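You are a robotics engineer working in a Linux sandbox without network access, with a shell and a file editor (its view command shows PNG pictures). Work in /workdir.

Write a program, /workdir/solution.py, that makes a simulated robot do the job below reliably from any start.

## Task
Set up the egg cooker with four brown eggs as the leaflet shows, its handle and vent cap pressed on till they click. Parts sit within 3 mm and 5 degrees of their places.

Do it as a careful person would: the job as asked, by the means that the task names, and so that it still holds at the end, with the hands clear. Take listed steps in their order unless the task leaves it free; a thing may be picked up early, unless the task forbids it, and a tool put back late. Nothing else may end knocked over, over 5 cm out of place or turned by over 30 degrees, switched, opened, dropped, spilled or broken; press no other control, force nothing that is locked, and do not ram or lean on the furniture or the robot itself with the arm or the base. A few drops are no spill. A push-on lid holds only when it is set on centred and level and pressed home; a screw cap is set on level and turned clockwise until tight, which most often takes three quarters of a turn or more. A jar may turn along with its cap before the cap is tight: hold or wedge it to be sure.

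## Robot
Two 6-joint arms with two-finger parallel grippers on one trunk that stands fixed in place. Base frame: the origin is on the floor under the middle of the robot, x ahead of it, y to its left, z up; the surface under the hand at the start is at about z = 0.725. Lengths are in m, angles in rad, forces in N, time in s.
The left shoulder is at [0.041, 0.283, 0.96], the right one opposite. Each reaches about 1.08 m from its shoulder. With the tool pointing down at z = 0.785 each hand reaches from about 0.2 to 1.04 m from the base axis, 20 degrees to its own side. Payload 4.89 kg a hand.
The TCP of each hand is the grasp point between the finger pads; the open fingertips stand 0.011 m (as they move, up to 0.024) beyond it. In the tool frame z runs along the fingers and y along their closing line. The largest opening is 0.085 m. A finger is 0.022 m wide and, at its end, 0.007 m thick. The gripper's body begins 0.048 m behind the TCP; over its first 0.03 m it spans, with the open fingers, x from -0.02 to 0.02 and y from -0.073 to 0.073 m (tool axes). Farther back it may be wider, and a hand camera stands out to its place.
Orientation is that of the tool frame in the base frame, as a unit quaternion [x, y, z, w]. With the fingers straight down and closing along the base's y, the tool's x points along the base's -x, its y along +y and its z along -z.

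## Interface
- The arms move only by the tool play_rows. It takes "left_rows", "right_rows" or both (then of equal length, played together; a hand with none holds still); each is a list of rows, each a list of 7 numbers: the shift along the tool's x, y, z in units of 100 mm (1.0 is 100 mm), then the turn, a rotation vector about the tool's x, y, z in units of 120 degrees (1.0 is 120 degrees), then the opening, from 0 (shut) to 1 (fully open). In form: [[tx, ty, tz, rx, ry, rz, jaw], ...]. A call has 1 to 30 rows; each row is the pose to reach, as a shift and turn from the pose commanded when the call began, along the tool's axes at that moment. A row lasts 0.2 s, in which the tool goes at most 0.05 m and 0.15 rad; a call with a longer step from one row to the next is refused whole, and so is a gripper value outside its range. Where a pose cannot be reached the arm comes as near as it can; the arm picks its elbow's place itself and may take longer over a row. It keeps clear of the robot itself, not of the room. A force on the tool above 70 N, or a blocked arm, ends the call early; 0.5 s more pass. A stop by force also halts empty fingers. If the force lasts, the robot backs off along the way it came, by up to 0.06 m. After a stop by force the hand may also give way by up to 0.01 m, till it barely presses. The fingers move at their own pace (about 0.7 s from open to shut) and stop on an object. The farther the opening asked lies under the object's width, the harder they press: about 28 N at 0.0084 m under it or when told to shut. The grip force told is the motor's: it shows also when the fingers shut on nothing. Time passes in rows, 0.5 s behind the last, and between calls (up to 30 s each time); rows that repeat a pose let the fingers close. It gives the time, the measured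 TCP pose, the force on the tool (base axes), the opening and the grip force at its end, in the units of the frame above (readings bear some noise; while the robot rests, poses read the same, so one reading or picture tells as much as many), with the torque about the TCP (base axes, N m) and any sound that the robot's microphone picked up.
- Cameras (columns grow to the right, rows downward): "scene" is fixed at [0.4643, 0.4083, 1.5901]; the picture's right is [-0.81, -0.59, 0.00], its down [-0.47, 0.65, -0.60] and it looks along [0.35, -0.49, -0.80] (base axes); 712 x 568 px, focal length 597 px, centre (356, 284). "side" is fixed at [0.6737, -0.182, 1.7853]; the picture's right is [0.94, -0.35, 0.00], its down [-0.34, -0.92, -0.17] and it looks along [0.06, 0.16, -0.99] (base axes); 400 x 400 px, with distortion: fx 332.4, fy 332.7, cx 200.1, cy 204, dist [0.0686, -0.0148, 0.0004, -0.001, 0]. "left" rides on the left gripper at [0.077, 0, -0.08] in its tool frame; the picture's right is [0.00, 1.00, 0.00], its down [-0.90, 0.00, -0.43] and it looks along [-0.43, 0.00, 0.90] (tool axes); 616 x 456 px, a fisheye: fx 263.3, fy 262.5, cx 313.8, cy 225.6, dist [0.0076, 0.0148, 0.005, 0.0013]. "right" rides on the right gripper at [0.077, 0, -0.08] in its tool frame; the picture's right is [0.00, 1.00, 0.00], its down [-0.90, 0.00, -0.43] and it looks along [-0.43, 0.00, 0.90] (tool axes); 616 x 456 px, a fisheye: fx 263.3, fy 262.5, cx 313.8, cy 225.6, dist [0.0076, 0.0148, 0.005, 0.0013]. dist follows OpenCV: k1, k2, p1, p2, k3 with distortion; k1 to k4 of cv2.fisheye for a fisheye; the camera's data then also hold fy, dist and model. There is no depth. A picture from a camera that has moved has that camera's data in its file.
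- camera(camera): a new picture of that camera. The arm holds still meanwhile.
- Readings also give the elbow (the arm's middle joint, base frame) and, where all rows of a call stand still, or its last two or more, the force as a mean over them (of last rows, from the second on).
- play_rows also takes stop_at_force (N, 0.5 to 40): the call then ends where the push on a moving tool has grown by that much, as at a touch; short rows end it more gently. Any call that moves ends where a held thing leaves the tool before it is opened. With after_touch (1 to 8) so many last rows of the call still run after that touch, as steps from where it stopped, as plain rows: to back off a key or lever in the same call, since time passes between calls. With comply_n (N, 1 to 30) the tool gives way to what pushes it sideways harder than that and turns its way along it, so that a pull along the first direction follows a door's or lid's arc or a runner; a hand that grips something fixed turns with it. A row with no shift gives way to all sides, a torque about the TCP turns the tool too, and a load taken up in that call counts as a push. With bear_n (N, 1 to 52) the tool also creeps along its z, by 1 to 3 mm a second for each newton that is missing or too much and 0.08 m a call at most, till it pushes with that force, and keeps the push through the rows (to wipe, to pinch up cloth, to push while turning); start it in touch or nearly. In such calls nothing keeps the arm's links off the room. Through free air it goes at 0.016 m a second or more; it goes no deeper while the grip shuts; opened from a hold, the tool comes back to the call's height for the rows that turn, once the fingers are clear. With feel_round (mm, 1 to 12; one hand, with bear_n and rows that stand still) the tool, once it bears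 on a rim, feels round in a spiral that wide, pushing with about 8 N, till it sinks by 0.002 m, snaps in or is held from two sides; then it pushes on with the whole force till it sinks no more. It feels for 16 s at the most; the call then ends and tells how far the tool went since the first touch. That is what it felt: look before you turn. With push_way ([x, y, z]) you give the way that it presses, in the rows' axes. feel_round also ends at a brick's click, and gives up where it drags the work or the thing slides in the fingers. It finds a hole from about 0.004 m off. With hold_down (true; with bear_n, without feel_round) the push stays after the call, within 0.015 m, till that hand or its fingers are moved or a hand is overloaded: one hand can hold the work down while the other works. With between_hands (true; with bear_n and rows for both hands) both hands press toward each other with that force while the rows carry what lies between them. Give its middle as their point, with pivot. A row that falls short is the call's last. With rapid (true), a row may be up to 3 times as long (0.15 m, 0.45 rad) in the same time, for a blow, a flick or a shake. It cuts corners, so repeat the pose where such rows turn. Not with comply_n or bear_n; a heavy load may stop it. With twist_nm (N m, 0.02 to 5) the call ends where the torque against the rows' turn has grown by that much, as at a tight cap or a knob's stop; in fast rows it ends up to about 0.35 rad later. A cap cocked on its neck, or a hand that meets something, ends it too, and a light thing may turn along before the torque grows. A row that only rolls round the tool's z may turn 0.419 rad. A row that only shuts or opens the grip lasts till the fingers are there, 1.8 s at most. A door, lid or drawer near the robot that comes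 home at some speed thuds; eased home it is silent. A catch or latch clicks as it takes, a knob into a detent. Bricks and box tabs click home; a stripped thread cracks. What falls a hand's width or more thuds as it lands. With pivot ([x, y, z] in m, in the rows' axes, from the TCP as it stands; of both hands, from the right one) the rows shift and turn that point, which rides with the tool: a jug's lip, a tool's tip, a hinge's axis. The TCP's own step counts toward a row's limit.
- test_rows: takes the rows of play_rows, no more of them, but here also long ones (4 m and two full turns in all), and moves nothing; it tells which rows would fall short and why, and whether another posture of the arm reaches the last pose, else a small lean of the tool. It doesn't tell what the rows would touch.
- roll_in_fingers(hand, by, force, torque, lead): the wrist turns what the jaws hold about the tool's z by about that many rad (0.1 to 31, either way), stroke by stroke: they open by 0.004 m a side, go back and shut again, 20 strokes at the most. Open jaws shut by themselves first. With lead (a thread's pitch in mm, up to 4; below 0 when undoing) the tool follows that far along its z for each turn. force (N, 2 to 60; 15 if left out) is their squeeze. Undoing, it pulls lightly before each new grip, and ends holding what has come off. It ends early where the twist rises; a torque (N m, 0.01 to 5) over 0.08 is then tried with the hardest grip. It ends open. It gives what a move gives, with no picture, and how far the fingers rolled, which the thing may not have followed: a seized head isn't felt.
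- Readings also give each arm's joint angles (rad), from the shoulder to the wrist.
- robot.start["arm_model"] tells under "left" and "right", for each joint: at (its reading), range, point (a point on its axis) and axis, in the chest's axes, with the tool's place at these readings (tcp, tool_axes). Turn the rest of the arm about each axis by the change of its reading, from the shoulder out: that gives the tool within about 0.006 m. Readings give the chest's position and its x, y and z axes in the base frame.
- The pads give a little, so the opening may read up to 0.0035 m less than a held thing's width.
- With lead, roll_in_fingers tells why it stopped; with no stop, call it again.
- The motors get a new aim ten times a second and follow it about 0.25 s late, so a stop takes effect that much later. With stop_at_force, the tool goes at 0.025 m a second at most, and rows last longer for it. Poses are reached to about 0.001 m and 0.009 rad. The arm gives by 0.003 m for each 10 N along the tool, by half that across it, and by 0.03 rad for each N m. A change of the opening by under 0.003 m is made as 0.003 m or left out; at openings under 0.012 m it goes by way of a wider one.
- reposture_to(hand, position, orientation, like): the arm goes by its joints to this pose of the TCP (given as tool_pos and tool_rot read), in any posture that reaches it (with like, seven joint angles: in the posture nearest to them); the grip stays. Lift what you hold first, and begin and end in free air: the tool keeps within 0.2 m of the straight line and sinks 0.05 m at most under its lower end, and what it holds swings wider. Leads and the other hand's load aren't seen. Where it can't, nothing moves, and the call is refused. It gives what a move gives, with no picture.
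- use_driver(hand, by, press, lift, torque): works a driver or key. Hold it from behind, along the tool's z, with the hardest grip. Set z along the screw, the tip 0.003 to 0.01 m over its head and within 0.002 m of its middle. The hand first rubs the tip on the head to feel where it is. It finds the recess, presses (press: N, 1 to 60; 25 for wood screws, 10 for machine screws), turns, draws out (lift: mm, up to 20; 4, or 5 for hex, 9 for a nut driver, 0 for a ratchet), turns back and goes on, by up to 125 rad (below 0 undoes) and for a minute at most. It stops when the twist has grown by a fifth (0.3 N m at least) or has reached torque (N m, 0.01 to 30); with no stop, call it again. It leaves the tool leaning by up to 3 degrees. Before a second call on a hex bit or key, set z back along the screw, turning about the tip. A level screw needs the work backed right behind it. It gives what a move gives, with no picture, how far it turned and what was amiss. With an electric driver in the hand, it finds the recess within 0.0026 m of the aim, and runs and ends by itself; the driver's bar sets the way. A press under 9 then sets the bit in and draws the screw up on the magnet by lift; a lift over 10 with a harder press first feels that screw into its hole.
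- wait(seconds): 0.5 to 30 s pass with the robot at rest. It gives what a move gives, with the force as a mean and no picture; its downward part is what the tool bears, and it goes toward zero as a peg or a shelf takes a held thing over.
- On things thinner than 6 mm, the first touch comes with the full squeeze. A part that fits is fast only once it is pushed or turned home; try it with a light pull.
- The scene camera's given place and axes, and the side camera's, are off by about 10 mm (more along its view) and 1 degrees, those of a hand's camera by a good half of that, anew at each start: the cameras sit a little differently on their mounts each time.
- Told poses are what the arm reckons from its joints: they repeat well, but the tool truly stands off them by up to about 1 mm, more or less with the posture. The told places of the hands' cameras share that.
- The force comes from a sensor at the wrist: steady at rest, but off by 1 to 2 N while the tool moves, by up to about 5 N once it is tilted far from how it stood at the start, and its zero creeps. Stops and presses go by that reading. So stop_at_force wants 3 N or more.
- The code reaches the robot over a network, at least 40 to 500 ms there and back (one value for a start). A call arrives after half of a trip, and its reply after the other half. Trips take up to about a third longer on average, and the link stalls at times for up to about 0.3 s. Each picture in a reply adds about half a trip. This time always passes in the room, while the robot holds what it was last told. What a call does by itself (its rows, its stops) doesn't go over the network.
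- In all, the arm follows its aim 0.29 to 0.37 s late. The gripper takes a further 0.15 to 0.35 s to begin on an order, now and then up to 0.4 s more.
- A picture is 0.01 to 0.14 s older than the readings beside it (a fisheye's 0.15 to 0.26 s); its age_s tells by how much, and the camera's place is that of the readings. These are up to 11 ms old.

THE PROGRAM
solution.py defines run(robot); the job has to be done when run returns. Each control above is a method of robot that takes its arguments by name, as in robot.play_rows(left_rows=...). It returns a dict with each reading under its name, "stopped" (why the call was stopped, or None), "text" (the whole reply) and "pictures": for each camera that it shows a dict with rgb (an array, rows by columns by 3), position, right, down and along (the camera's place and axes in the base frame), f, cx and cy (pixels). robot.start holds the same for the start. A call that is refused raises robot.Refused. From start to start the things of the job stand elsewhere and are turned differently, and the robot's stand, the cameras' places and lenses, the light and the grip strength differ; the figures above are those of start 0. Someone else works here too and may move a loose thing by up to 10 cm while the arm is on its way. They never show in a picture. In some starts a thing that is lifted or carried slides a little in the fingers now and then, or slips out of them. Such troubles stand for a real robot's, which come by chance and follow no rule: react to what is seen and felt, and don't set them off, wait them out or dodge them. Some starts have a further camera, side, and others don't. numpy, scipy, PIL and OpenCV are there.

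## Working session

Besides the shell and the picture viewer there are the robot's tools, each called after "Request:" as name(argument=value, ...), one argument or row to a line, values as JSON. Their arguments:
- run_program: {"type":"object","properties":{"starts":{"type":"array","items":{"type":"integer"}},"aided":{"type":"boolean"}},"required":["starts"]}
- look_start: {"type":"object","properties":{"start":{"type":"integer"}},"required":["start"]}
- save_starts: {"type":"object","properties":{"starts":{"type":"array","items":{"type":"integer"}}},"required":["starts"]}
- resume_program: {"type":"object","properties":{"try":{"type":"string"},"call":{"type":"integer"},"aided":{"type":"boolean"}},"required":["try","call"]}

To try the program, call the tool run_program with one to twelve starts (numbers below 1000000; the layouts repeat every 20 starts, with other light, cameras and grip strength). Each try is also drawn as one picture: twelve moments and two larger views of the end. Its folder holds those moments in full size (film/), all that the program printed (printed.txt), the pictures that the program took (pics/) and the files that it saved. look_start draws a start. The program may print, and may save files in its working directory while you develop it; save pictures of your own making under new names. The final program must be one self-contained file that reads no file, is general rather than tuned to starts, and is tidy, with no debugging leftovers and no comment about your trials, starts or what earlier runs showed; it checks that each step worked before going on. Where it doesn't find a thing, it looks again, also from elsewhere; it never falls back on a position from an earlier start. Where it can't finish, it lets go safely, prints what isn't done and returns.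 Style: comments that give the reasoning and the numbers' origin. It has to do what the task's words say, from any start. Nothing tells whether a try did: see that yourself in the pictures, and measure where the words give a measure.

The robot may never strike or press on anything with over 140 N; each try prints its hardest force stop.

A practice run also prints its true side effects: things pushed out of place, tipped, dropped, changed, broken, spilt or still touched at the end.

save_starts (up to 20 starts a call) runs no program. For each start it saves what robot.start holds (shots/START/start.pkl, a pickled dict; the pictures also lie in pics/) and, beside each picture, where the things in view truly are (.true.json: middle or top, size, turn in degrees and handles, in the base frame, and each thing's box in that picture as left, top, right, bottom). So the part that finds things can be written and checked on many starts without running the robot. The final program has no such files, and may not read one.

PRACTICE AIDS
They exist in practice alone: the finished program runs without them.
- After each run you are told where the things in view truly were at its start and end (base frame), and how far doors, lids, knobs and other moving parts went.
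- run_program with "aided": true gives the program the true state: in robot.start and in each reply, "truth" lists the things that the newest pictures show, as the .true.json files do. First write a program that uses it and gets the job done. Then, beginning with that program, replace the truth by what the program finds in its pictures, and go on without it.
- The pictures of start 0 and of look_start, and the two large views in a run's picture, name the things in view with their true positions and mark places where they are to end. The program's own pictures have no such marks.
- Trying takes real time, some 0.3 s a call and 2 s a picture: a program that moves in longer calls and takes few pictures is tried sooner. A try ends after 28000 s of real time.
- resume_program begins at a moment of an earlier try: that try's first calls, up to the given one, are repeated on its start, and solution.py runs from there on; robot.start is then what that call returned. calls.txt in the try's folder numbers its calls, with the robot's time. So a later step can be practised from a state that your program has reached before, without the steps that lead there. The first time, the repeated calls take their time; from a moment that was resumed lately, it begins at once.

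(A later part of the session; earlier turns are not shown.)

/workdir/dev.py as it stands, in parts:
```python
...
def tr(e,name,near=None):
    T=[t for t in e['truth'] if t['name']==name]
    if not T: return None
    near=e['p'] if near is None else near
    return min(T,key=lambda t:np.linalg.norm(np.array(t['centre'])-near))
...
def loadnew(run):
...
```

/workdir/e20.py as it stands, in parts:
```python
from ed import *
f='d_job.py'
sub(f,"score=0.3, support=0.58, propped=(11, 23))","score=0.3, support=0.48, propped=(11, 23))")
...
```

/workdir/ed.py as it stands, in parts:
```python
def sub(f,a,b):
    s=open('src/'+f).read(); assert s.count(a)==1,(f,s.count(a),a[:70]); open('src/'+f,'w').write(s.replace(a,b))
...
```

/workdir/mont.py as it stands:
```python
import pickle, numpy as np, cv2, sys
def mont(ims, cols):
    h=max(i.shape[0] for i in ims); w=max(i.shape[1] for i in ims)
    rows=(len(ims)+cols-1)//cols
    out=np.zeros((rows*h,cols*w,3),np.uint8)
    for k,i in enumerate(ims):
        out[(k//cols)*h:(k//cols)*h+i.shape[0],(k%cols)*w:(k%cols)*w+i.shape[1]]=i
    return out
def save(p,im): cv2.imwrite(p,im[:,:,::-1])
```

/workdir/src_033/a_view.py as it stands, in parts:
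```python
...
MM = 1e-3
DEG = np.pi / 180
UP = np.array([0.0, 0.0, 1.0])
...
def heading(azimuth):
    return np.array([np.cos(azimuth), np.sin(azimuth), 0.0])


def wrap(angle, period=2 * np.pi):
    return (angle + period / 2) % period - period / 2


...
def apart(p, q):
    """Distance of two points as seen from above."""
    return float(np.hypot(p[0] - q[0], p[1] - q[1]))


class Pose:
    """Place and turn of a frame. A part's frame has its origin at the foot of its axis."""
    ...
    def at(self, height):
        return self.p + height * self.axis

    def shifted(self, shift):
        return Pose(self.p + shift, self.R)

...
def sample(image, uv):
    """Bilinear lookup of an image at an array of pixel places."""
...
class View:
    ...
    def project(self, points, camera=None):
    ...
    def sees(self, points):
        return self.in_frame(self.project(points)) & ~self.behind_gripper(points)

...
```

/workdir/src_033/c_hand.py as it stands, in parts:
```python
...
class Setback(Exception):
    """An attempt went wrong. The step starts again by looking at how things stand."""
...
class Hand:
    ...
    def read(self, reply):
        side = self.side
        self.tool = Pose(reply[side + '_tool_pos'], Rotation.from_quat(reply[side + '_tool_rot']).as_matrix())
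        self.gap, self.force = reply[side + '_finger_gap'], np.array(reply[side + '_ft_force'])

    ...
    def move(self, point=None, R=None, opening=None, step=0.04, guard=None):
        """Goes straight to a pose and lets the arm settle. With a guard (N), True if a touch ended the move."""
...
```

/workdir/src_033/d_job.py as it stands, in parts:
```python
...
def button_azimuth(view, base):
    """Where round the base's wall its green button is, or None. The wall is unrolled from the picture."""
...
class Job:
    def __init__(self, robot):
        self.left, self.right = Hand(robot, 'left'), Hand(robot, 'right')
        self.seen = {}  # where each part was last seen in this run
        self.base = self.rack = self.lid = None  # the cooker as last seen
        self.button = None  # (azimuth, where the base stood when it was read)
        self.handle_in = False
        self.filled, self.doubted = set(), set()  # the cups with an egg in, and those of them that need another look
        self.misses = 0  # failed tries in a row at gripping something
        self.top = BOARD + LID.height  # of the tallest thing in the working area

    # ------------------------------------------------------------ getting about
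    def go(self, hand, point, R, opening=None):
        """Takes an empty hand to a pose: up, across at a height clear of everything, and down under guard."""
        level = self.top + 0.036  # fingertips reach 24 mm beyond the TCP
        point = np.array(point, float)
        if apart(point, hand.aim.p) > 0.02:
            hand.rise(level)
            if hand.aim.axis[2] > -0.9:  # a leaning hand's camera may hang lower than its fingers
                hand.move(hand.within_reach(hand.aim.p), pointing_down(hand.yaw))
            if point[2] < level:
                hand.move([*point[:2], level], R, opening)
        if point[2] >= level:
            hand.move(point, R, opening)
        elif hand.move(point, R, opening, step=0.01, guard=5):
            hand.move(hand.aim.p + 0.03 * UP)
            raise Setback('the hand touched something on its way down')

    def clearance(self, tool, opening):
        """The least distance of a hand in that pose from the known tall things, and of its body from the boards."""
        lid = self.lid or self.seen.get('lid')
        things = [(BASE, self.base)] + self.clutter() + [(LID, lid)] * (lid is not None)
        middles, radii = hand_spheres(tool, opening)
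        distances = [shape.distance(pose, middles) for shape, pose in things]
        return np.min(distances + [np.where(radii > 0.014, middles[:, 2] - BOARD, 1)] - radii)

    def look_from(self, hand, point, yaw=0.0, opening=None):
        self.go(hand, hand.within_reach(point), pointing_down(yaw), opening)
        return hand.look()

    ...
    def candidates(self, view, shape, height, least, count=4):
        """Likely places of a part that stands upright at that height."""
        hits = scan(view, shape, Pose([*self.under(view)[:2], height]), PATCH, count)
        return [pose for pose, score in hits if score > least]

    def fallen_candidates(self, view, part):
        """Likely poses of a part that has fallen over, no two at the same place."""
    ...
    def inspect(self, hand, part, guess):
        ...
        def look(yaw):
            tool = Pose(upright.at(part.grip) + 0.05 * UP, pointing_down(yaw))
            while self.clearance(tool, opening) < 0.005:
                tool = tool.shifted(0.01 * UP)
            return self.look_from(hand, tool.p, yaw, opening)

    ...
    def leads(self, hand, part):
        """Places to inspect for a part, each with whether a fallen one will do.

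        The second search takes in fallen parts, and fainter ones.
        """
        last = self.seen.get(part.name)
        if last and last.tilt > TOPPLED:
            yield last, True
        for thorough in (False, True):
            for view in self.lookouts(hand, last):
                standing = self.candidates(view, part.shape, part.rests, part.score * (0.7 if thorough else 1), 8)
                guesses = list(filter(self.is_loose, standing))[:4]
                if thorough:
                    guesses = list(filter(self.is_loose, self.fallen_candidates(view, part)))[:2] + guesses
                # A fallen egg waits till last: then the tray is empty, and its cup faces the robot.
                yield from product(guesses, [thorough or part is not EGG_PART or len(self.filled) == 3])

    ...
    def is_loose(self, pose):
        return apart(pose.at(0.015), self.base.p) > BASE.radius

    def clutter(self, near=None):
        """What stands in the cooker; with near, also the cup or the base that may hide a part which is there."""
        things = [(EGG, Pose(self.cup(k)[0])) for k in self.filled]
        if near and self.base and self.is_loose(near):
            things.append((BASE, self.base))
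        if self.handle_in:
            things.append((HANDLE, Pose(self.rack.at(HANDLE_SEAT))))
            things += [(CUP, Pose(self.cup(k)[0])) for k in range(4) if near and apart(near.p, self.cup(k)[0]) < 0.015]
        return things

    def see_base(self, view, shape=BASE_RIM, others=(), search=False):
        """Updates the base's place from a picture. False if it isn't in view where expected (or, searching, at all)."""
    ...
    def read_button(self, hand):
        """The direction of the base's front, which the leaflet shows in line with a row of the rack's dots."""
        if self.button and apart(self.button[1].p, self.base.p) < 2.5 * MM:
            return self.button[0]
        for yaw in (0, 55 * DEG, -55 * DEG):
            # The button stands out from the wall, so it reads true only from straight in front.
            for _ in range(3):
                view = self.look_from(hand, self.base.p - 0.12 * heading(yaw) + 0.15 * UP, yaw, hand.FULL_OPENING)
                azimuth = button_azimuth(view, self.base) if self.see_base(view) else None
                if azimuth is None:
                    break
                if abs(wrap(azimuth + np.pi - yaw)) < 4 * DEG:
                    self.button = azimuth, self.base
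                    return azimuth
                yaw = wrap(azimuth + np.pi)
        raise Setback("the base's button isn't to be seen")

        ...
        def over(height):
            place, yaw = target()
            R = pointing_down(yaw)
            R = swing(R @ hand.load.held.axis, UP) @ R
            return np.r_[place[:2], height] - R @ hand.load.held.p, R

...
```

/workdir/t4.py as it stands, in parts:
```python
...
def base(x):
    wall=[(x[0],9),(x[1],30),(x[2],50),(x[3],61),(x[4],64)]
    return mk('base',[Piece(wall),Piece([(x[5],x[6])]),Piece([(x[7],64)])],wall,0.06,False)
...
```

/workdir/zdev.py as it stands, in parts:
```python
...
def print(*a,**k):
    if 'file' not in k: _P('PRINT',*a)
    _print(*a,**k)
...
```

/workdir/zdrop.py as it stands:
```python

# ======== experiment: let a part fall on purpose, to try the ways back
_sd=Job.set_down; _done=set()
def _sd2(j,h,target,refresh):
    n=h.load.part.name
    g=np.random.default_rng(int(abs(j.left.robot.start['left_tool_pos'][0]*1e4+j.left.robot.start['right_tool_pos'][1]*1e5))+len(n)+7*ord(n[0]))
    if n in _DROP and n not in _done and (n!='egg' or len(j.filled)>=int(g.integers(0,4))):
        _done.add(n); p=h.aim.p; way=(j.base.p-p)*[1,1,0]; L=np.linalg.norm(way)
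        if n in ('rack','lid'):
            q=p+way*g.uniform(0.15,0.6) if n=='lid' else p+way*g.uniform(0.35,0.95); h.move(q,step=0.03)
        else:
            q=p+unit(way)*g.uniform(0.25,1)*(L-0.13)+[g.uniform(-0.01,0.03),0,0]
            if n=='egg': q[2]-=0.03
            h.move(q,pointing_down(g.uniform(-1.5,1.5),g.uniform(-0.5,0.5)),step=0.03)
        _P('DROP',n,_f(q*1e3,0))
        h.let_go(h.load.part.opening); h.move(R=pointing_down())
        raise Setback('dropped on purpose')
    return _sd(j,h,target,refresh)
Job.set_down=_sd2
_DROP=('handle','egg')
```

```bash
cd /workdir && ls *.py && cat dev.py | head -60
```

```text
ba.py
cal1.py
cal2.py
dev.py
e1.py
e10.py
e11.py
e12.py
e13.py
e14.py
e15.py
e16.py
e17.py
e18.py
e19.py
e2.py
e20.py
e3.py
e4.py
e5.py
e6.py
e7.py
e8.py
e9.py
ed.py
eggerr.py
ex1.py
ex2.py
ex3.py
ex4.py
ex5.py
exhead.py
kin.py
lib0.py
margins.py
margins2.py
margins3.py
margins4.py
margins5.py
mont.py
moves.py
pv.py
rackoff.py
rect.py
rz.py
shapes.py
show.py
slides.py
slips.py
solution.py
solution_final_028.py
solution_final_034.py
t1.py
t10.py
t11.py
t12.py
t13.py
t14.py
t15.py
t16.py
t17.py
t18.py
t19.py
t2.py
t20.py
t21.py
t22.py
t23.py
t24.py
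t25.py
t26.py
t27.py
t28.py
t29.py
t3.py
t30.py
t31.py
t32.py
t33.py
t34.py
t35.py
t36.py
t37.py
t38.py
t39.py
t4.py
t40.py
t41.py
t42.py
t43.py
t44.py
t45.py
t46.py
t47.py
t48.py
t49.py
t5.py
t6.py
t7.py
t8.py
t9.py
touches.py
u1.py
u10.py
u11.py
u12.py
u13.py
u1b.py
u2.py
u3.py
u4.py
u5.py
u6.py
u6b.py
u7.py
u8.py
u9.py
vw.py
yaws.py
zblind.py
zdev.py
zdrop.py
zinj.py
zleaf.py
import glob,pickle,os,time,sys
for f in sorted(glob.glob('src/[a-e]_*.py')): exec(compile(open(f).read(),f,'exec'))
from mont import mont
def save(a,b):
    if isinstance(b,str): a,b=b,a
    cv2.imwrite(a,b[:,:,::-1])
np.set_printoptions(precision=2,suppress=True,linewidth=200)
c,s=np.cos(np.radians(25.7)),np.sin(np.radians(25.7))
NOM=Pose([0.077,0,-0.08],np.array([[0,1,0],[-c,0,-s],[-s,0,c]]).T)
def mkview(e,mount):
    v=View(e['pic'],Pose(e['p'],camera_axes(e['pic'])@NOM.R.T),mount,e['gap']); v.e=e; return v
def tr(e,name,near=None):
    T=[t for t in e['truth'] if t['name']==name]
    if not T: return None
    near=e['p'] if near is None else near
    return min(T,key=lambda t:np.linalg.norm(np.array(t['centre'])-near))
def tpose(t):
    return Pose([*t['centre'][:2],(t['foot_top_z'][0]+t['centre'][2]-t['size'][2]/2)/2],turn(UP*np.radians(t['yaw']+90)))
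def loadrun(run,verbose=False):
    L=pickle.load(open(run+'/log.pkl','rb')); f=run+'/cal.pkl'
    if os.path.exists(f) and not verbose: M={k:Pose(*v) for k,v in pickle.load(open(f,'rb')).items()}
    else:
        M={}
        for side in ('left','right'):
            E=[e for e in L if e['tag']=='egg rack' and e['side']==side and e['p'][2]<0.9][:3]
            if len(E)<3: continue
            t=tpose(tr(E[0],'egg rack')); t.p[2]=0.733 if side=='left' else 0.775
            t0=time.time(); V=[mkview(e,NOM) for e in E]; r=calibrate(V,NOM,t)
            if r is None: print(run,side,'FAILED',[m and len(m[1]) for m in [match_dots(v,t,0.04,8) for v in V]]); continue
            M[side]=r[0]
            if verbose:
                V=[mkview(e,r[0]) for e in E]
                P=[fit_dots(v,match_dots(v,r[1],0.02,7),np.array([.01,.01,.01,.1,.1,.1])) for v in V]
                print(run[5:],side,(r[0].p-NOM.p)*1e3,Rotation.from_matrix(r[0].R@NOM.R.T).as_rotvec()/DEG,'rack',(r[1].p-t.p)*1e3,round((r[1].yaw-t.yaw)/DEG,1),'views',np.abs([(p.p-r[1].p)*1e3 for p in P]).max(0),round(max(p.tilt for p in P)/DEG,2),round(time.time()-t0,1))
        pickle.dump({k:(v.p,v.R) for k,v in M.items()},open(f,'wb'))
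    return [mkview(e,M[e['side']]) for e in L if e['side'] in M]
RUNS=sorted(glob.glob('runs/00[89]*'))
import re
from PIL import Image
def loadnew(run):
    L=pickle.load(open(run+'/log.pkl','rb')); V=[]
    F=sorted([f for f in glob.glob(run+'/pics/*.png') if '/000_' not in f],key=lambda f:int(os.path.basename(f).split('_')[0]))
    assert len(F)==len(L),(len(F),len(L))
    class Lazy:
        def __len__(s): return len(L)
        def __getitem__(s,i):
            e=L[i]; f=F[i]
            v=View(dict(e['pic'],rgb=np.array(Image.open(f).convert('RGB'))),Pose(e['p'],e['R']),Pose(*e['mount']),e['gap']); v.e=e; v.n=i; return v
    z=Lazy(); z.L=L; return z
```

```bash
cd /workdir && cat > v1.py <<'EOF'
from dev import *
rows=[]
for run in sorted(glob.glob('runs/0[23]*_start*')):
    if not os.path.exists(run+'/trace.txt') or not os.path.exists(run+'/log.pkl'): continue
    T=open(run+'/trace.txt').read().split('\n')
    try: V=loadnew(run)
    except Exception as e: continue
    fits=[]; got=None
    for i,l in enumerate(T):
        m=re.search(r'fit base \[(\d+)\] sup (\S+) seen \S+ \[(\S+) (\S+) (\S+)\]',l)
        if m: fits.append((int(m[1]),float(m[2]),np.array([float(m[3]),float(m[4]),725])*MM))
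        m=re.search(r'button (\S+) \| err\[(\S+) (\S+) .*tyaw (\S+)',l)
        if m and m[1]!='None':
            if got is None: over=fits[-2]
            got=(fits[-1],float(m[1]),float(m[4]),float(m[2]),float(m[3]))
        elif got and 'CLOSE_IN' in l: break
    if not got: continue
    v=V[got[0][0]]
    t=tr(v.e,'egg cooker base'); ty=wrap((t['yaw']+90)*DEG,np.pi/2)/DEG
    a=button_azimuth(v,Pose(got[0][2])); b=button_azimuth(v,Pose(over[2]))
    if a is None or b is None: print(run,'none'); continue
    ea,eb=[wrap(x-ty*DEG,np.pi/2)/DEG for x in (a,b)]
    rows.append((ea,eb)); print(run[5:],f'{ea:.1f} {eb:.1f} sup {got[0][1]} {over[1]}',got[3:],(got[0][2]-over[2])[:2]*1e3)
rows=np.array(rows); print(rows.mean(0),rows.std(0),np.abs(rows).max(0))
EOF
python3 v1.py 2>&1 | tail -70
```

```text
023_start5 0.8 0.8 sup 0.85 1.0 (-0.2, 0.3) [-0.2  0. ]
023_start6 -0.2 0.0 sup 0.81 0.94 (0.2, 0.2) [-0.2 -0.2]
023_start7 -0.3 -0.1 sup 0.85 0.98 (0.3, -0.8) [-0.2 -0.3]
023_start9 0.6 -0.8 sup 0.8 0.99 (1.1, 1.4) [0.5 2. ]
024_start10 -0.3 -0.5 sup 0.81 0.99 (0.3, 0.3) [-0.1  0.4]
024_start11 0.6 -0.3 sup 0.83 0.97 (-0.0, 0.3) [0.2 1.2]
024_start7 -0.2 -0.3 sup 0.84 0.98 (0.7, -0.6) [-0.1  0.3]
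024_start9 0.6 -0.9 sup 0.78 1.0 (1.0, 1.4) [0.2 2.2]
025_start11 0.4 -0.6 sup 0.84 0.97 (0.4, 1.0) [-0.3  1.5]
025_start12 0.2 0.3 sup 0.82 0.99 (0.6, -0.6) [ 0.  -0.1]
025_start13 -0.8 -0.8 sup 0.82 0.96 (0.2, -0.4) [-0.1 -0.1]
025_start14 0.0 0.2 sup 0.86 1.0 (-0.0, -0.4) [-0.5 -0.1]
025_start15 0.6 -0.2 sup 0.83 0.97 (0.5, 0.5) [-0.1  1. ]
025_start16 -0.6 -0.5 sup 0.79 0.93 (-0.1, -0.6) [-0.4 -0.2]
025_start17 0.3 -0.8 sup 0.79 0.9 (0.3, 1.5) [-0.7  1.4]
025_start7 0.2 0.1 sup 0.84 0.97 (0.0, -0.1) [-0.1  0.1]
026_start11 0.6 -0.1 sup 0.83 0.99 (-0.5, 1.1) [-0.3  1.1]
026_start16 -0.5 -0.3 sup 0.75 0.93 (0.2, -0.5) [-0.3 -0.2]
026_start18 -0.7 -0.5 sup 0.8 0.95 (-0.1, -1.1) [-0.4 -0.3]
026_start19 -0.1 0.0 sup 0.78 0.99 (-0.1, -0.4) [-0.4 -0.3]
026_start22 0.2 0.0 sup 0.76 0.99 (-0.0, 0.7) [-0.1  0.4]
026_start23 0.4 -0.2 sup 0.81 1.0 (0.1, 0.8) [-0.7  0.8]
027_start67 0.3 -0.3 sup 0.8 0.81 (-0.4, 0.6) [0.  0.8]
027_start68 -0.2 -0.5 sup 0.84 0.98 (0.9, -0.0) [-0.1  0.4]
027_start69 -0.5 0.0 sup 0.79 0.94 (-0.4, -1.7) [-0.5 -0.6]
027_start70 -0.1 -0.8 sup 0.78 0.98 (-0.2, 0.8) [-0.4  0.9]
027_start71 -0.5 -0.4 sup 0.86 0.99 (0.0, -0.6) [-0.2 -0.1]
027_start72 0.1 0.4 sup 0.84 0.99 (-0.7, -1.1) [-0.3 -0.5]
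027_start73 -0.0 -1.1 sup 0.75 0.93 (-0.5, 1.0) [-0.8  1.3]
027_start74 -0.1 0.1 sup 0.87 0.97 (0.4, -0.1) [-0.1 -0.2]
027_start75 -0.4 -0.6 sup 0.79 1.0 (-1.2, -1.3) [-0.4  0.2]
027_start76 -0.9 -0.1 sup 0.82 0.97 (0.5, -0.7) [ 0.3 -1.1]
027_start77 -0.3 -0.1 sup 0.81 0.99 (0.8, -0.2) [ 0.2 -0.3]
027_start78 1.0 -0.1 sup 0.76 0.98 (0.4, 1.2) [-0.4  1.5]
029_start111 0.3 0.7 sup 0.85 0.98 (-0.3, -0.2) [-0.5 -0.5]
030_start112 0.1 0.4 sup 0.8 0.97 (-0.7, -0.4) [-0.5 -0.3]
030_start113 -0.5 -0.8 sup 0.74 0.94 (0.5, -0.1) [0.  0.6]
030_start114 -0.2 0.5 sup 0.71 0.93 (-0.1, -0.6) [-0.2 -0.9]
030_start115 -0.8 -0.0 sup 0.82 0.95 (-0.4, -1.6) [-0.2 -1.1]
030_start116 -0.5 -0.9 sup 0.84 0.92 (-0.3, 0.5) [-0.5  0.6]
030_start117 0.3 -0.5 sup 0.78 0.99 (0.1, 0.5) [-0.4  1. ]
030_start118 0.3 -0.2 sup 0.84 1.0 (0.2, 0.7) [-0.7  0.5]
030_start119 0.2 -0.6 sup 0.78 0.93 (0.5, 0.9) [0.  1.1]
030_start120 -0.6 0.0 sup 0.81 0.97 (0.1, -0.1) [ 0.7 -0.6]
030_start126 0.2 -0.1 sup 0.77 0.95 (-0.2, -0.5) [-0.7  0.5]
030_start138 -1.2 0.1 sup 0.77 0.99 (0.6, -1.8) [ 0.2 -1.6]
030_start146 -0.9 -0.4 sup 0.83 0.98 (0.6, -1.1) [-0.2 -0.8]
031_start11 0.7 0.1 sup 0.83 0.96 (1.0, 0.7) [-0.1  1. ]
031_start14 0.0 -0.1 sup 0.79 0.99 (0.3, 0.3) [-0.1  0.2]
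031_start17 1.2 0.8 sup 0.77 0.91 (0.6, 1.4) [0.  0.7]
031_start19 -0.1 0.3 sup 0.8 0.99 (0.2, -0.3) [-0.1 -0.6]
031_start5 -0.0 -0.3 sup 0.85 1.0 (-0.4, 1.0) [-0.3  0.4]
031_start9 0.7 -1.1 sup 0.78 1.0 (0.6, 1.6) [0.2 2.6]
032_start11 0.3 -0.7 sup 0.82 0.99 (0.1, 1.1) [0.  1.5]
032_start14 0.4 0.2 sup 0.85 0.99 (-0.2, 0.1) [-0.1  0.3]
032_start17 1.3 0.4 sup 0.78 0.92 (0.6, 1.5) [-0.2  1.3]
032_start19 -0.2 0.1 sup 0.79 0.99 (0.1, -0.8) [ 0.1 -0.5]
032_start5 0.2 0.0 sup 0.86 1.0 (-0.1, 0.4) [-0.2  0.2]
032_start9 0.8 -0.6 sup 0.82 0.99 (1.1, 1.4) [0.  1.9]
033_start112 0.1 0.3 sup 0.8 0.97 (-0.5, -0.2) [-0.2 -0.2]
033_start146 0.1 0.6 sup 0.83 0.95 (0.5, -0.1) [ 0.1 -0.6]
033_start17 0.6 -0.3 sup 0.78 0.93 (0.5, 1.7) [-0.7  1.2]
033_start3 -1.0 0.3 sup 0.84 1.0 (0.1, -1.6) [ 0.1 -1.9]
033_start62 -0.3 -0.1 sup 0.83 0.91 (-0.3, 0.1) [-0.3 -0.1]
033_start73 0.0 -0.9 sup 0.76 0.89 (-0.4, 0.9) [-0.8  1. ]
035_start214 0.3 -0.0 sup 0.76 0.94 (0.4, -0.3) [0.3 0.4]
035_start215 0.0 0.3 sup 0.77 0.99 (1.5, -0.8) [-0.2 -0.3]
035_start217 1.2 -0.5 sup 0.86 0.96 (-0.8, 2.5) [-0.7  2.4]
035_start219 -0.9 -0.2 sup 0.82 0.98 (0.0, -1.6) [ 0.4 -1. ]
[ 0.02 -0.16] [0.53 0.43] [1.32 1.09]
```

```bash
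cd /workdir && cat > v2.py <<'EOF'
from dev import *
from collections import defaultdict
D=defaultdict(list)
for run in sorted(glob.glob('runs/0[23]*_start*')):
    try: V=loadnew(run)
    except Exception as e: continue
    for i,e in enumerate(V.L):
        if not e['truth'] or not (0.92<e['p'][2]<0.97) or e['gap']<0.08 or abs(e['p'][1])<0.15: continue
        v=V[i]
        for t in e['truth']:
            p=np.array(t['centre'])
            if v.sees(p[None])[0] and np.linalg.norm(p-v.camera.p)<0.45:
                c=sample(cv2.blur(v.log,(5,5)),v.project(p[None]))[0]
                D[t['name']].append((c[1]-c[2],run[5:],i))
for k,x in D.items():
    x.sort(); print(k,len(x),[round(float(a[0]),2) for a in (x[0],x[len(x)//2],x[int(len(x)*.95)])],[(round(float(a[0]),2),)+a[1:] for a in x[-2:]])
EOF
python3 v2.py 2>&1 | tail -40
```

```text
egg cooker base 1042 [-0.09, 0.12, 0.25] [(0.39, '032_start17', 132), (0.39, '020_start56', 94)]
egg rack 1091 [-0.05, 0.16, 0.27] [(0.39, '032_start17', 132), (0.39, '025_start17', 75)]
brown egg 3303 [-0.03, 0.33, 0.41] [(0.47, '032_start17', 102), (0.47, '035_start217', 98)]
white prep board 556 [-0.02, 0.05, 0.13] [(0.22, '031_start17', 0), (0.22, '033_start17', 0)]
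dome lid 567 [-0.08, 0.01, 0.08] [(0.18, '021_start6', 90), (0.18, '021_start6', 98)]
rack handle 892 [-0.02, 0.1, 0.24] [(0.32, '030_start138', 63), (0.33, '030_start115', 51)]
steam vent cap 587 [0.0, 0.09, 0.16] [(0.2, '025_start15', 113), (0.2, '025_start15', 103)]
grey prep board 626 [-0.08, 0.0, 0.07] [(0.15, '025_start15', 113), (0.16, '025_start17', 96)]
yellow beaker 280 [0.6, 1.19, 1.43] [(1.45, '031_start17', 85), (1.45, '031_start17', 111)]
green beaker 128 [0.51, 0.64, 0.69] [(0.7, '026_start22', 89), (0.72, '029_start111', 84)]
yellow beaker lid 152 [0.88, 1.33, 1.58] [(1.67, '027_start75', 88), (1.67, '022_start7', 150)]
green beaker lid 11 [0.64, 0.66, 0.73] [(0.72, '024_start7', 46), (0.73, '024_start7', 34)]
purple beaker 9 [-0.51, -0.5, -0.44] [(-0.44, '031_start19', 133), (-0.44, '025_start16', 109)]
cup caddy 6 [0.02, 0.02, 0.02] [(0.02, '024_start7', 183), (0.02, '024_start7', 161)]
```

```bash
cd /workdir && cat > p1.py <<'EOF'
from ed import *
f='d_job.py'
sub(f,"""        self.misses = 0  # failed tries in a row at gripping something
""","""        self.misses = 0  # failed tries in a row at gripping something
        self.bumps = []  # where a hand has touched something unknown on its way down
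""")
sub(f,"""            hand.move(hand.aim.p + 0.03 * UP)
            raise Setback('the hand touched""","""            self.bumps.append(hand.tool.p)
            hand.move(hand.aim.p + 0.03 * UP)
            raise Setback('the hand touched""")
sub(f,"""            while self.clearance(tool, opening) < 0.005:
                tool = tool.shifted(0.01 * UP)
""","""            while (self.clearance(tool, opening) < 0.005
                   or any(apart(tool.p, bump) < 0.06 and tool.p[2] < bump[2] + 0.02 for bump in self.bumps)):
                tool = tool.shifted(0.01 * UP)
""")
sub(f,"""                standing = self.candidates(view, part.shape, part.rests, part.score * (0.7 if thorough else 1), 8)
                guesses = list(filter(self.is_loose, standing))[:4]
                if thorough:
                    guesses = list(filter(self.is_loose, self.fallen_candidates(view, part)))[:2] + guesses
""","""                standing = self.candidates(view, part.shape, part.rests, part.score * (0.7 if thorough else 1), 8)
                fallen = self.fallen_candidates(view, part) if thorough else []
                plausible = partial(self.is_plausible, view, part)
                guesses = list(filter(plausible, fallen))[:2] + list(filter(plausible, standing))[:4]
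""")
sub(f,"""    def clutter(self, near=None):""","""    def is_plausible(self, view, part, pose):
        \"\"\"A loose part isn't in the cooker, and isn't gaudy: in log(green / blue) even brown eggs stay under 0.5.\"\"\"
        _, green, blue = sample(view.log, view.project(pose.at(part.middle)[None]))[0]
        return self.is_loose(pose) and green - blue < 0.62

    def clutter(self, near=None):""")
sub(f,"""                view = self.look_from(hand, self.base.p - 0.12 * heading(yaw) + 0.15 * UP, yaw, hand.FULL_OPENING)
                azimuth = button_azimuth(view, self.base) if self.see_base(view) else None
                if azimuth is None:
                    break
""","""                known = self.base
                view = self.look_from(hand, known.p - 0.12 * heading(yaw) + 0.15 * UP, yaw, hand.FULL_OPENING)
                in_sight = self.see_base(view)
                if apart(self.base.p, known.p) < 5 * MM:  # it hasn't moved: a slanting view places it up to 3 mm off
                    self.base = known
                azimuth = button_azimuth(view, self.base) if in_sight else None
                if azimuth is None:
                    break
""")
EOF
python3 p1.py && sed -i "s/^_DROP=.*/_DROP=('cap',)/" zdrop.py && ./mk.sh zdev.py zdrop.py && awk 'length>120' src/*.py
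```

```text
1729 solution.py
```

Request:
run_program(
  starts=[217,214,215,9],
  aided=true,
)

```text
start 217: the program ran to its end; ended at 612 s after 347 calls; force stops 0; side effects: none; picture: runs/036_start217/film.png
truly, at the start (base frame, m): egg cooker base middle [0.864, -0.015, 0.757], turned -80.0 degrees; egg rack middle [0.895, 0.236, 0.745], turned -91.0 degrees; brown egg middle [0.703, 0.287, 0.767], turned -91.0 degrees; brown egg middle [0.778, 0.286, 0.767], turned -91.0 degrees; brown egg middle [0.702, 0.212, 0.767], turned -91.0 degrees; brown egg middle [0.777, 0.211, 0.767], turned -91.0 degrees; dome lid middle [0.811, -0.304, 0.786], turned -89.0 degrees; rack handle middle [0.655, -0.246, 0.769], turned -89.0 degrees; steam vent cap middle [0.657, -0.356, 0.745], turned -89.0 degrees; white prep board middle [0.82, 0.248, 0.741], turned -91.0 degrees; grey prep board middle [0.751, -0.305, 0.735], turned -89.0 degrees
truly, at the end (base frame, m): egg cooker base middle [0.799, -0.017, 0.757], turned -81.0 degrees; egg rack middle [0.8, -0.017, 0.787], turned -84.0 degrees; brown egg middle [0.828, 0.018, 0.809], turned -38.0 degrees; brown egg middle [0.772, -0.052, 0.809], turned -38.0 degrees; brown egg middle [0.834, -0.045, 0.809], turned -129.0 degrees; brown egg middle [0.765, 0.011, 0.809], turned -128.0 degrees; dome lid middle [0.799, -0.016, 0.834], turned -81.0 degrees; rack handle middle [0.8, -0.017, 0.823], turned -88.0 degrees; steam vent cap middle [0.799, -0.016, 0.891], turned -145.0 degrees; grey prep board middle [0.751, -0.305, 0.735], turned -89.0 degrees; white prep board middle [0.82, 0.248, 0.741], turned -91.0 degrees; yellow beaker middle [0.885, -0.55, 0.769], turned -90.0 degrees
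vent cap onto the lid: dropped on purpose
The cap has fallen over.
The cap has fallen over.
The egg cooker is set up.

start 214: the program ran to its end; ended at 699 s after 354 calls; force stops 0; side effects: none; picture: runs/036_start214/film.png
truly, at the start (base frame, m): egg cooker base middle [0.853, -0.05, 0.757], turned -92.0 degrees; egg rack middle [0.878, 0.212, 0.745], turned -97.0 degrees; brown egg middle [0.693, 0.284, 0.767], turned -97.0 degrees; brown egg middle [0.768, 0.274, 0.767], turned -97.0 degrees; brown egg middle [0.683, 0.21, 0.767], turned -97.0 degrees; brown egg middle [0.758, 0.2, 0.767], turned -97.0 degrees; dome lid middle [0.88, -0.296, 0.786], turned -86.0 degrees; rack handle middle [0.721, -0.247, 0.769], turned -86.0 degrees; steam vent cap middle [0.729, -0.356, 0.745], turned -86.0 degrees; grey prep board middle [0.82, -0.3, 0.735], turned -86.0 degrees; white prep board middle [0.805, 0.232, 0.741], turned -97.0 degrees
truly, at the end (base frame, m): egg cooker base middle [0.775, -0.055, 0.757], turned -96.0 degrees; egg rack middle [0.775, -0.055, 0.787], turned -96.0 degrees; brown egg middle [0.74, -0.083, 0.809], turned -60.0 degrees; brown egg middle [0.803, -0.089, 0.809], turned -149.0 degrees; brown egg middle [0.746, -0.02, 0.809], turned -151.0 degrees; brown egg middle [0.809, -0.027, 0.809], turned -59.0 degrees; dome lid middle [0.775, -0.055, 0.834], turned -82.0 degrees; rack handle middle [0.775, -0.055, 0.823], turned -80.0 degrees; steam vent cap middle [0.775, -0.055, 0.891], turned -80.0 degrees; white prep board middle [0.805, 0.232, 0.741], turned -97.0 degrees; grey prep board middle [0.82, -0.3, 0.735], turned -86.0 degrees; yellow beaker middle [0.885, -0.55, 0.769], turned -90.0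 degrees
vent cap onto the lid: the cap slipped out of the fingers
vent cap onto the lid: the cap slipped out of the fingers
vent cap onto the lid: dropped on purpose
The cap has fallen over.
The egg cooker is set up.

start 215: the program ran to its end; ended at 506 s after 306 calls; force stops 0; side effects: none; picture: runs/036_start215/film.png
truly, at the start (base frame, m): egg cooker base middle [0.809, -0.021, 0.757], turned -88.0 degrees; egg rack middle [0.815, 0.22, 0.745], turned -92.0 degrees; brown egg middle [0.625, 0.275, 0.767], turned -92.0 degrees; brown egg middle [0.699, 0.272, 0.767], turned -92.0 degrees; brown egg middle [0.622, 0.2, 0.767], turned -92.0 degrees; brown egg middle [0.697, 0.197, 0.767], turned -92.0 degrees; dome lid middle [0.881, -0.328, 0.786], turned -87.0 degrees; rack handle middle [0.723, -0.277, 0.769], turned -87.0 degrees; steam vent cap middle [0.729, -0.387, 0.745], turned -87.0 degrees; white prep board middle [0.741, 0.233, 0.741], turned -92.0 degrees; grey prep board middle [0.821, -0.331, 0.735], turned -87.0 degrees; yellow beaker middle [0.885, -0.55, 0.769], turned -90.0 degrees
truly, at the end (base frame, m): egg cooker base middle [0.793, -0.02, 0.757], turned -87.0 degrees; egg rack middle [0.794, -0.02, 0.787], turned -87.0 degrees; brown egg middle [0.764, -0.053, 0.809], turned -44.0 degrees; brown egg middle [0.827, -0.049, 0.809], turned -134.0 degrees; brown egg middle [0.823, 0.014, 0.809], turned -43.0 degrees; brown egg middle [0.761, 0.01, 0.809], turned -134.0 degrees; dome lid middle [0.793, -0.02, 0.834], turned -87.0 degrees; rack handle middle [0.794, -0.02, 0.823], turned -79.0 degrees; steam vent cap middle [0.793, -0.02, 0.891], turned 64.0 degrees; white prep board middle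 [0.741, 0.233, 0.741], turned -92.0 degrees; grey prep board middle [0.821, -0.331, 0.735], turned -87.0 degrees; yellow beaker middle [0.885, -0.55, 0.769], turned -90.0 degrees
vent cap onto the lid: dropped on purpose
The cap has fallen over.
The egg cooker is set up.

start 9: the program ran to its end; ended at 606 s after 334 calls; force stops 0; side effects: none; picture: runs/036_start9/film.png
truly, at the start (base frame, m): egg cooker base middle [0.782, -0.05, 0.757], turned -99.0 degrees; egg rack middle [0.839, 0.18, 0.745], turned -86.0 degrees; brown egg middle [0.644, 0.213, 0.767], turned -86.0 degrees; brown egg middle [0.719, 0.219, 0.767], turned -86.0 degrees; brown egg middle [0.649, 0.139, 0.767], turned -86.0 degrees; brown egg middle [0.724, 0.144, 0.767], turned -86.0 degrees; dome lid middle [0.875, -0.328, 0.786], turned -92.0 degrees; rack handle middle [0.722, -0.263, 0.769], turned -92.0 degrees; steam vent cap middle [0.719, -0.373, 0.745], turned -92.0 degrees; white prep board middle [0.764, 0.185, 0.741], turned -86.0 degrees; grey prep board middle [0.815, -0.326, 0.735], turned -92.0 degrees
truly, at the end (base frame, m): egg cooker base middle [0.782, -0.05, 0.757], turned -99.0 degrees; egg rack middle [0.782, -0.05, 0.787], turned -101.0 degrees; brown egg middle [0.746, -0.075, 0.809], turned -50.0 degrees; brown egg middle [0.807, -0.087, 0.809], turned -140.0 degrees; brown egg middle [0.819, -0.025, 0.809], turned -50.0 degrees; brown egg middle [0.757, -0.014, 0.809], turned -140.0 degrees; dome lid middle [0.782, -0.051, 0.834], turned -92.0 degrees; rack handle middle [0.782, -0.05, 0.823], turned -91.0 degrees; steam vent cap middle [0.782, -0.051, 0.891], turned 55.0 degrees; white prep board middle [0.764,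 0.185, 0.741], turned -86.0 degrees; grey prep board middle [0.815, -0.326, 0.735], turned -92.0 degrees; yellow beaker middle [0.885, -0.55, 0.769], turned -90.0 degrees
lid onto the base: the lid is no longer where it was seen
vent cap onto the lid: the cap slipped out of the fingers
vent cap onto the lid: dropped on purpose
The cap has fallen over.
The egg cooker is set up.
```

```bash
cd /workdir && grep -n "button\|RACKERR\|dots\|STEP\|PRINT" runs/036_start217/trace.txt | cut -c1-170 | awk 'NR<20 || /STEP/ || (NR>50 && NR<75)' | head -70; sed -n '/STEP true_up_rack/,/STEP put_lid/p' runs/036_start217/trace.txt | cut -c1-170
```

```text
1:   0.0 STEP put_rack (0,) call None
35:  45.7   button 8.2 | err[0.5 -0.2 0.0] ttilt 0 tyaw 9
39:  47.5   button 7.7 | err[0.5 -0.2 0.0] ttilt 0 tyaw 9
44:  54.7     dots 10 12 [894.9 236.3 733.1] lean[0.1 0.0] yaw 0.4 | err[-0.1 0.3 0.1] ttilt 0 tyaw -1
47:  57.6     dots 11 9 [895.2 236.5 733.2] lean[0.1 0.0] yaw 0.5 | err[0.2 0.5 0.2] ttilt 0 tyaw -1
54:  66.3     dots 12 10 [798.7 -16.5 807.0] lean[0.6 0.2] yaw 2.9 | err[0.8 0.6 1.0] ttilt 0 tyaw 1
59:  68.2     dots 13 10 [799.6 -16.7 793.0] lean[-0.0 -0.2] yaw 7.5 | err[0.6 0.2 1.0] ttilt 1 tyaw 6
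65:  72.4     dots 14 10 [799.4 -17.0 775.6] lean[0.7 -0.1] yaw 7.4 | err[0.6 -0.0 0.6] ttilt 0 tyaw 6
71:  78.4     dots 15 13 [799.7 -17.4 775.0] lean[0.3 0.1] yaw 7.5 | err[-0.3 0.6 0.0] ttilt 0 tyaw 6
73:  78.4   RACKERR [0.6 0.0 0.3 0.2]
74:  78.4 STEP put_handle (0,) call 48
116: 122.6     dots 25 13 [799.7 -17.4 775.0] lean[-1.3 -0.3] yaw 6.0 | err[-0.6 0.6 0.0] ttilt 0 tyaw 6
123: 125.6     dots 26 12 [799.6 -17.1 775.4] lean[-0.4 -0.0] yaw 6.0 | err[-0.5 0.8 0.4] ttilt 0 tyaw 6
137: 138.8 STEP put_egg (0, 0) call 86
141: 145.1     dots 28 10 [799.5 -17.1 775.5] lean[0.4 0.2] yaw 7.5 | err[-0.4 -0.1 0.5] ttilt 0 tyaw 6
173: 171.7     dots 34 15 [798.8 -18.0 775.4] lean[0.3 0.1] yaw 7.5 | err[-1.1 -1.0 0.3] ttilt 0 tyaw 6
180: 175.8     dots 35 15 [799.2 -18.3 775.6] lean[0.1 -0.2] yaw 7.5 | err[-0.7 -1.3 0.6] ttilt 0 tyaw 6
196: 186.8     dots 37 12 [800.0 -17.6 774.9] lean[0.1 0.1] yaw 7.7 | err[-0.0 -0.6 -0.1] ttilt 0 tyaw 6
199: 190.1     dots 38 11 [798.7 -16.8 775.1] lean[1.5 0.1] yaw 7.7 | err[-1.0 0.3 0.1] ttilt 0 tyaw 6
205: 193.4 STEP put_egg (1, 0) call 120
268: 242.4 STEP put_egg (2, 0) call 151
329: 293.0 STEP put_egg (3, 0) call 183
393: 341.9 STEP true_up_rack (0,) call 214
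399: 348.8 STEP put_lid (0,) call 217
513: 394.7 STEP put_cap (0,) call 243
548: 428.5 STEP put_cap (1,) call 261
576: 464.4     dots 93 None None 
583: 471.6     dots 95 None None 
617: 534.2     dots 100 None None 
621: 536.8 PRINT The cap has fallen over.
625: 550.0     dots 102 None None 
632: 557.1     dots 104 None None 
654: 588.4     dots 108 None None 
656: 588.4     dots 108 None None 
658: 588.4     dots 108 None None 
660: 588.4     dots 108 None None 
662: 588.4     dots 108 None None 
672: 591.4     dots 109 None None 
674: 591.4     dots 109 None None 
676: 591.4     dots 109 None None 
678: 591.4     dots 109 None None 
680: 591.4     dots 109 None None 
682: 591.4     dots 109 None None 
692: 595.8     dots 110 None None 
694: 595.8     dots 110 None None 
696: 595.8     dots 110 None None 
698: 595.8     dots 110 None None 
700: 595.8     dots 110 None None 
702: 595.8     dots 110 None None 
704: 595.8     dots 110 None None 
 341.9 STEP true_up_rack (0,) call 214
 345.6     play l 12 [559.1 335.7 975.1] e [-0.8 -0.4 0.1] F [0.5 -0.1 -0.8] gap 84.8   
 348.8     play r 12 [798.9 -16.8 894.5] e [-0.5 0.3 -0.5] F [0.9 0.5 -0.4] gap 84.8   
 348.8   look #73 call 217 right [798.9 -16.8 894.5] yaw -0
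 348.8     dots 73 10 [799.8 -16.7 775.5] lean[-1.5 -1.1] yaw 6.2 | err[-0.5 0.1 0.5] ttilt 0 tyaw 6
 348.8     fit base [73] sup 0.87 seen 1.00 [799.3 -16.7 724.9] lean[0.0 -0.0] yaw 0.0 | err[0.3 0.3 -0.1] ttilt 0 tyaw 9
 348.8 STEP put_lid (0,) call 217
```

```bash
cd /workdir && cat > p2.py <<'EOF'
from ed import *
f='d_job.py'
sub(f,"""                in_sight = self.see_base(view)
                if apart(self.base.p, known.p) < 5 * MM:  # it hasn't moved: a slanting view places it up to 3 mm off
                    self.base = known
                azimuth = button_azimuth(view, self.base) if in_sight else None
""","""                azimuth = button_azimuth(view, self.base) if self.see_base(view) else None
                # It hasn't moved, then: a camera that is turned by 1.5 degrees places it 3 mm off from this far back.
                if apart(self.base.p, known.p) < 5 * MM:
                    self.base = known
""")
EOF
python3 p2.py && sed -n '/def read_button/,/def see_rack/p' src/d_job.py && ./mk.sh && awk 'length>120' src/*.py; python3 -m pyflakes solution.py 2>&1 | head
```

```text
    def read_button(self, hand):
        """The direction of the base's front, which the leaflet shows in line with a row of the rack's dots."""
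        if self.button and apart(self.button[1].p, self.base.p) < 2.5 * MM:
            return self.button[0]
        for yaw in (0, 55 * DEG, -55 * DEG):
            # The button stands out from the wall, so it reads true only from straight in front.
            for _ in range(3):
                known = self.base
                view = self.look_from(hand, known.p - 0.12 * heading(yaw) + 0.15 * UP, yaw, hand.FULL_OPENING)
                azimuth = button_azimuth(view, self.base) if self.see_base(view) else None
                # It hasn't moved, then: a camera that is turned by 1.5 degrees places it 3 mm off from this far back.
                if apart(self.base.p, known.p) < 5 * MM:
                    self.base = known
                if azimuth is None:
                    break
                if abs(wrap(azimuth + np.pi - yaw)) < 4 * DEG:
                    self.button = azimuth, self.base
                    return azimuth
                yaw = wrap(azimuth + np.pi)
        raise Setback("the base's button isn't to be seen")

    def see_rack(self, view, reach=0.015):
1630 solution.py
python3.13: No module named pyflakes
```

```bash
cd /workdir && cat > p3.py <<'EOF'
from ed import *
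f='d_job.py'
sub(f,"""                # It hasn't moved, then: a camera that is turned by 1.5 degrees places it 3 mm off from this far back.
""","""                # From this far back, 1.5 degrees of error in the camera's turn put the base 3 mm off. So unless it has
                # plainly been moved, its place as seen from above is kept.
""")
EOF
python3 p3.py && ./mk.sh && awk 'length>120' src/*.py; python3 - <<'EOF'
import ast,re
s=open('/workdir/solution.py').read()
t=ast.parse(s)
names=set()
for n in ast.walk(t):
    if isinstance(n,(ast.FunctionDef,ast.ClassDef)): names.add(n.name)
    if isinstance(n,ast.Name) and isinstance(n.ctx,ast.Store): names.add(n.id)
    if isinstance(n,ast.Attribute) and isinstance(n.ctx,ast.Store): names.add(n.attr)
    if isinstance(n,ast.alias): names.add(n.asname or n.name)
print([n for n in names if len(re.findall(r'\b'+n+r'\b',s))<2])
print(re.findall(r'.*(?:open\(|truth|pickle|trial|start \d).*',s))
EOF
rm -rf src_037; cp -r src src_037; cp solution.py solution_final_037.py; md5sum solution.py
```

```text
1631 solution.py
['__matmul__', '__call__']
['    trials = [(1 + 0j, 0j)]', '                    trials.append((a, s - (t - s) * inner / (outer - inner)))', '    for a, b in trials:', '        trial_mount, trial_rack = unpack(x)', '        errors = [view.project(trial_rack(dots), view.tool @ trial_mount) - pixels', '                           for nudge in nudges], key=lambda trial: trial.support)']
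605120c2f4e45259b2f0137a87cecb63  solution.py
```

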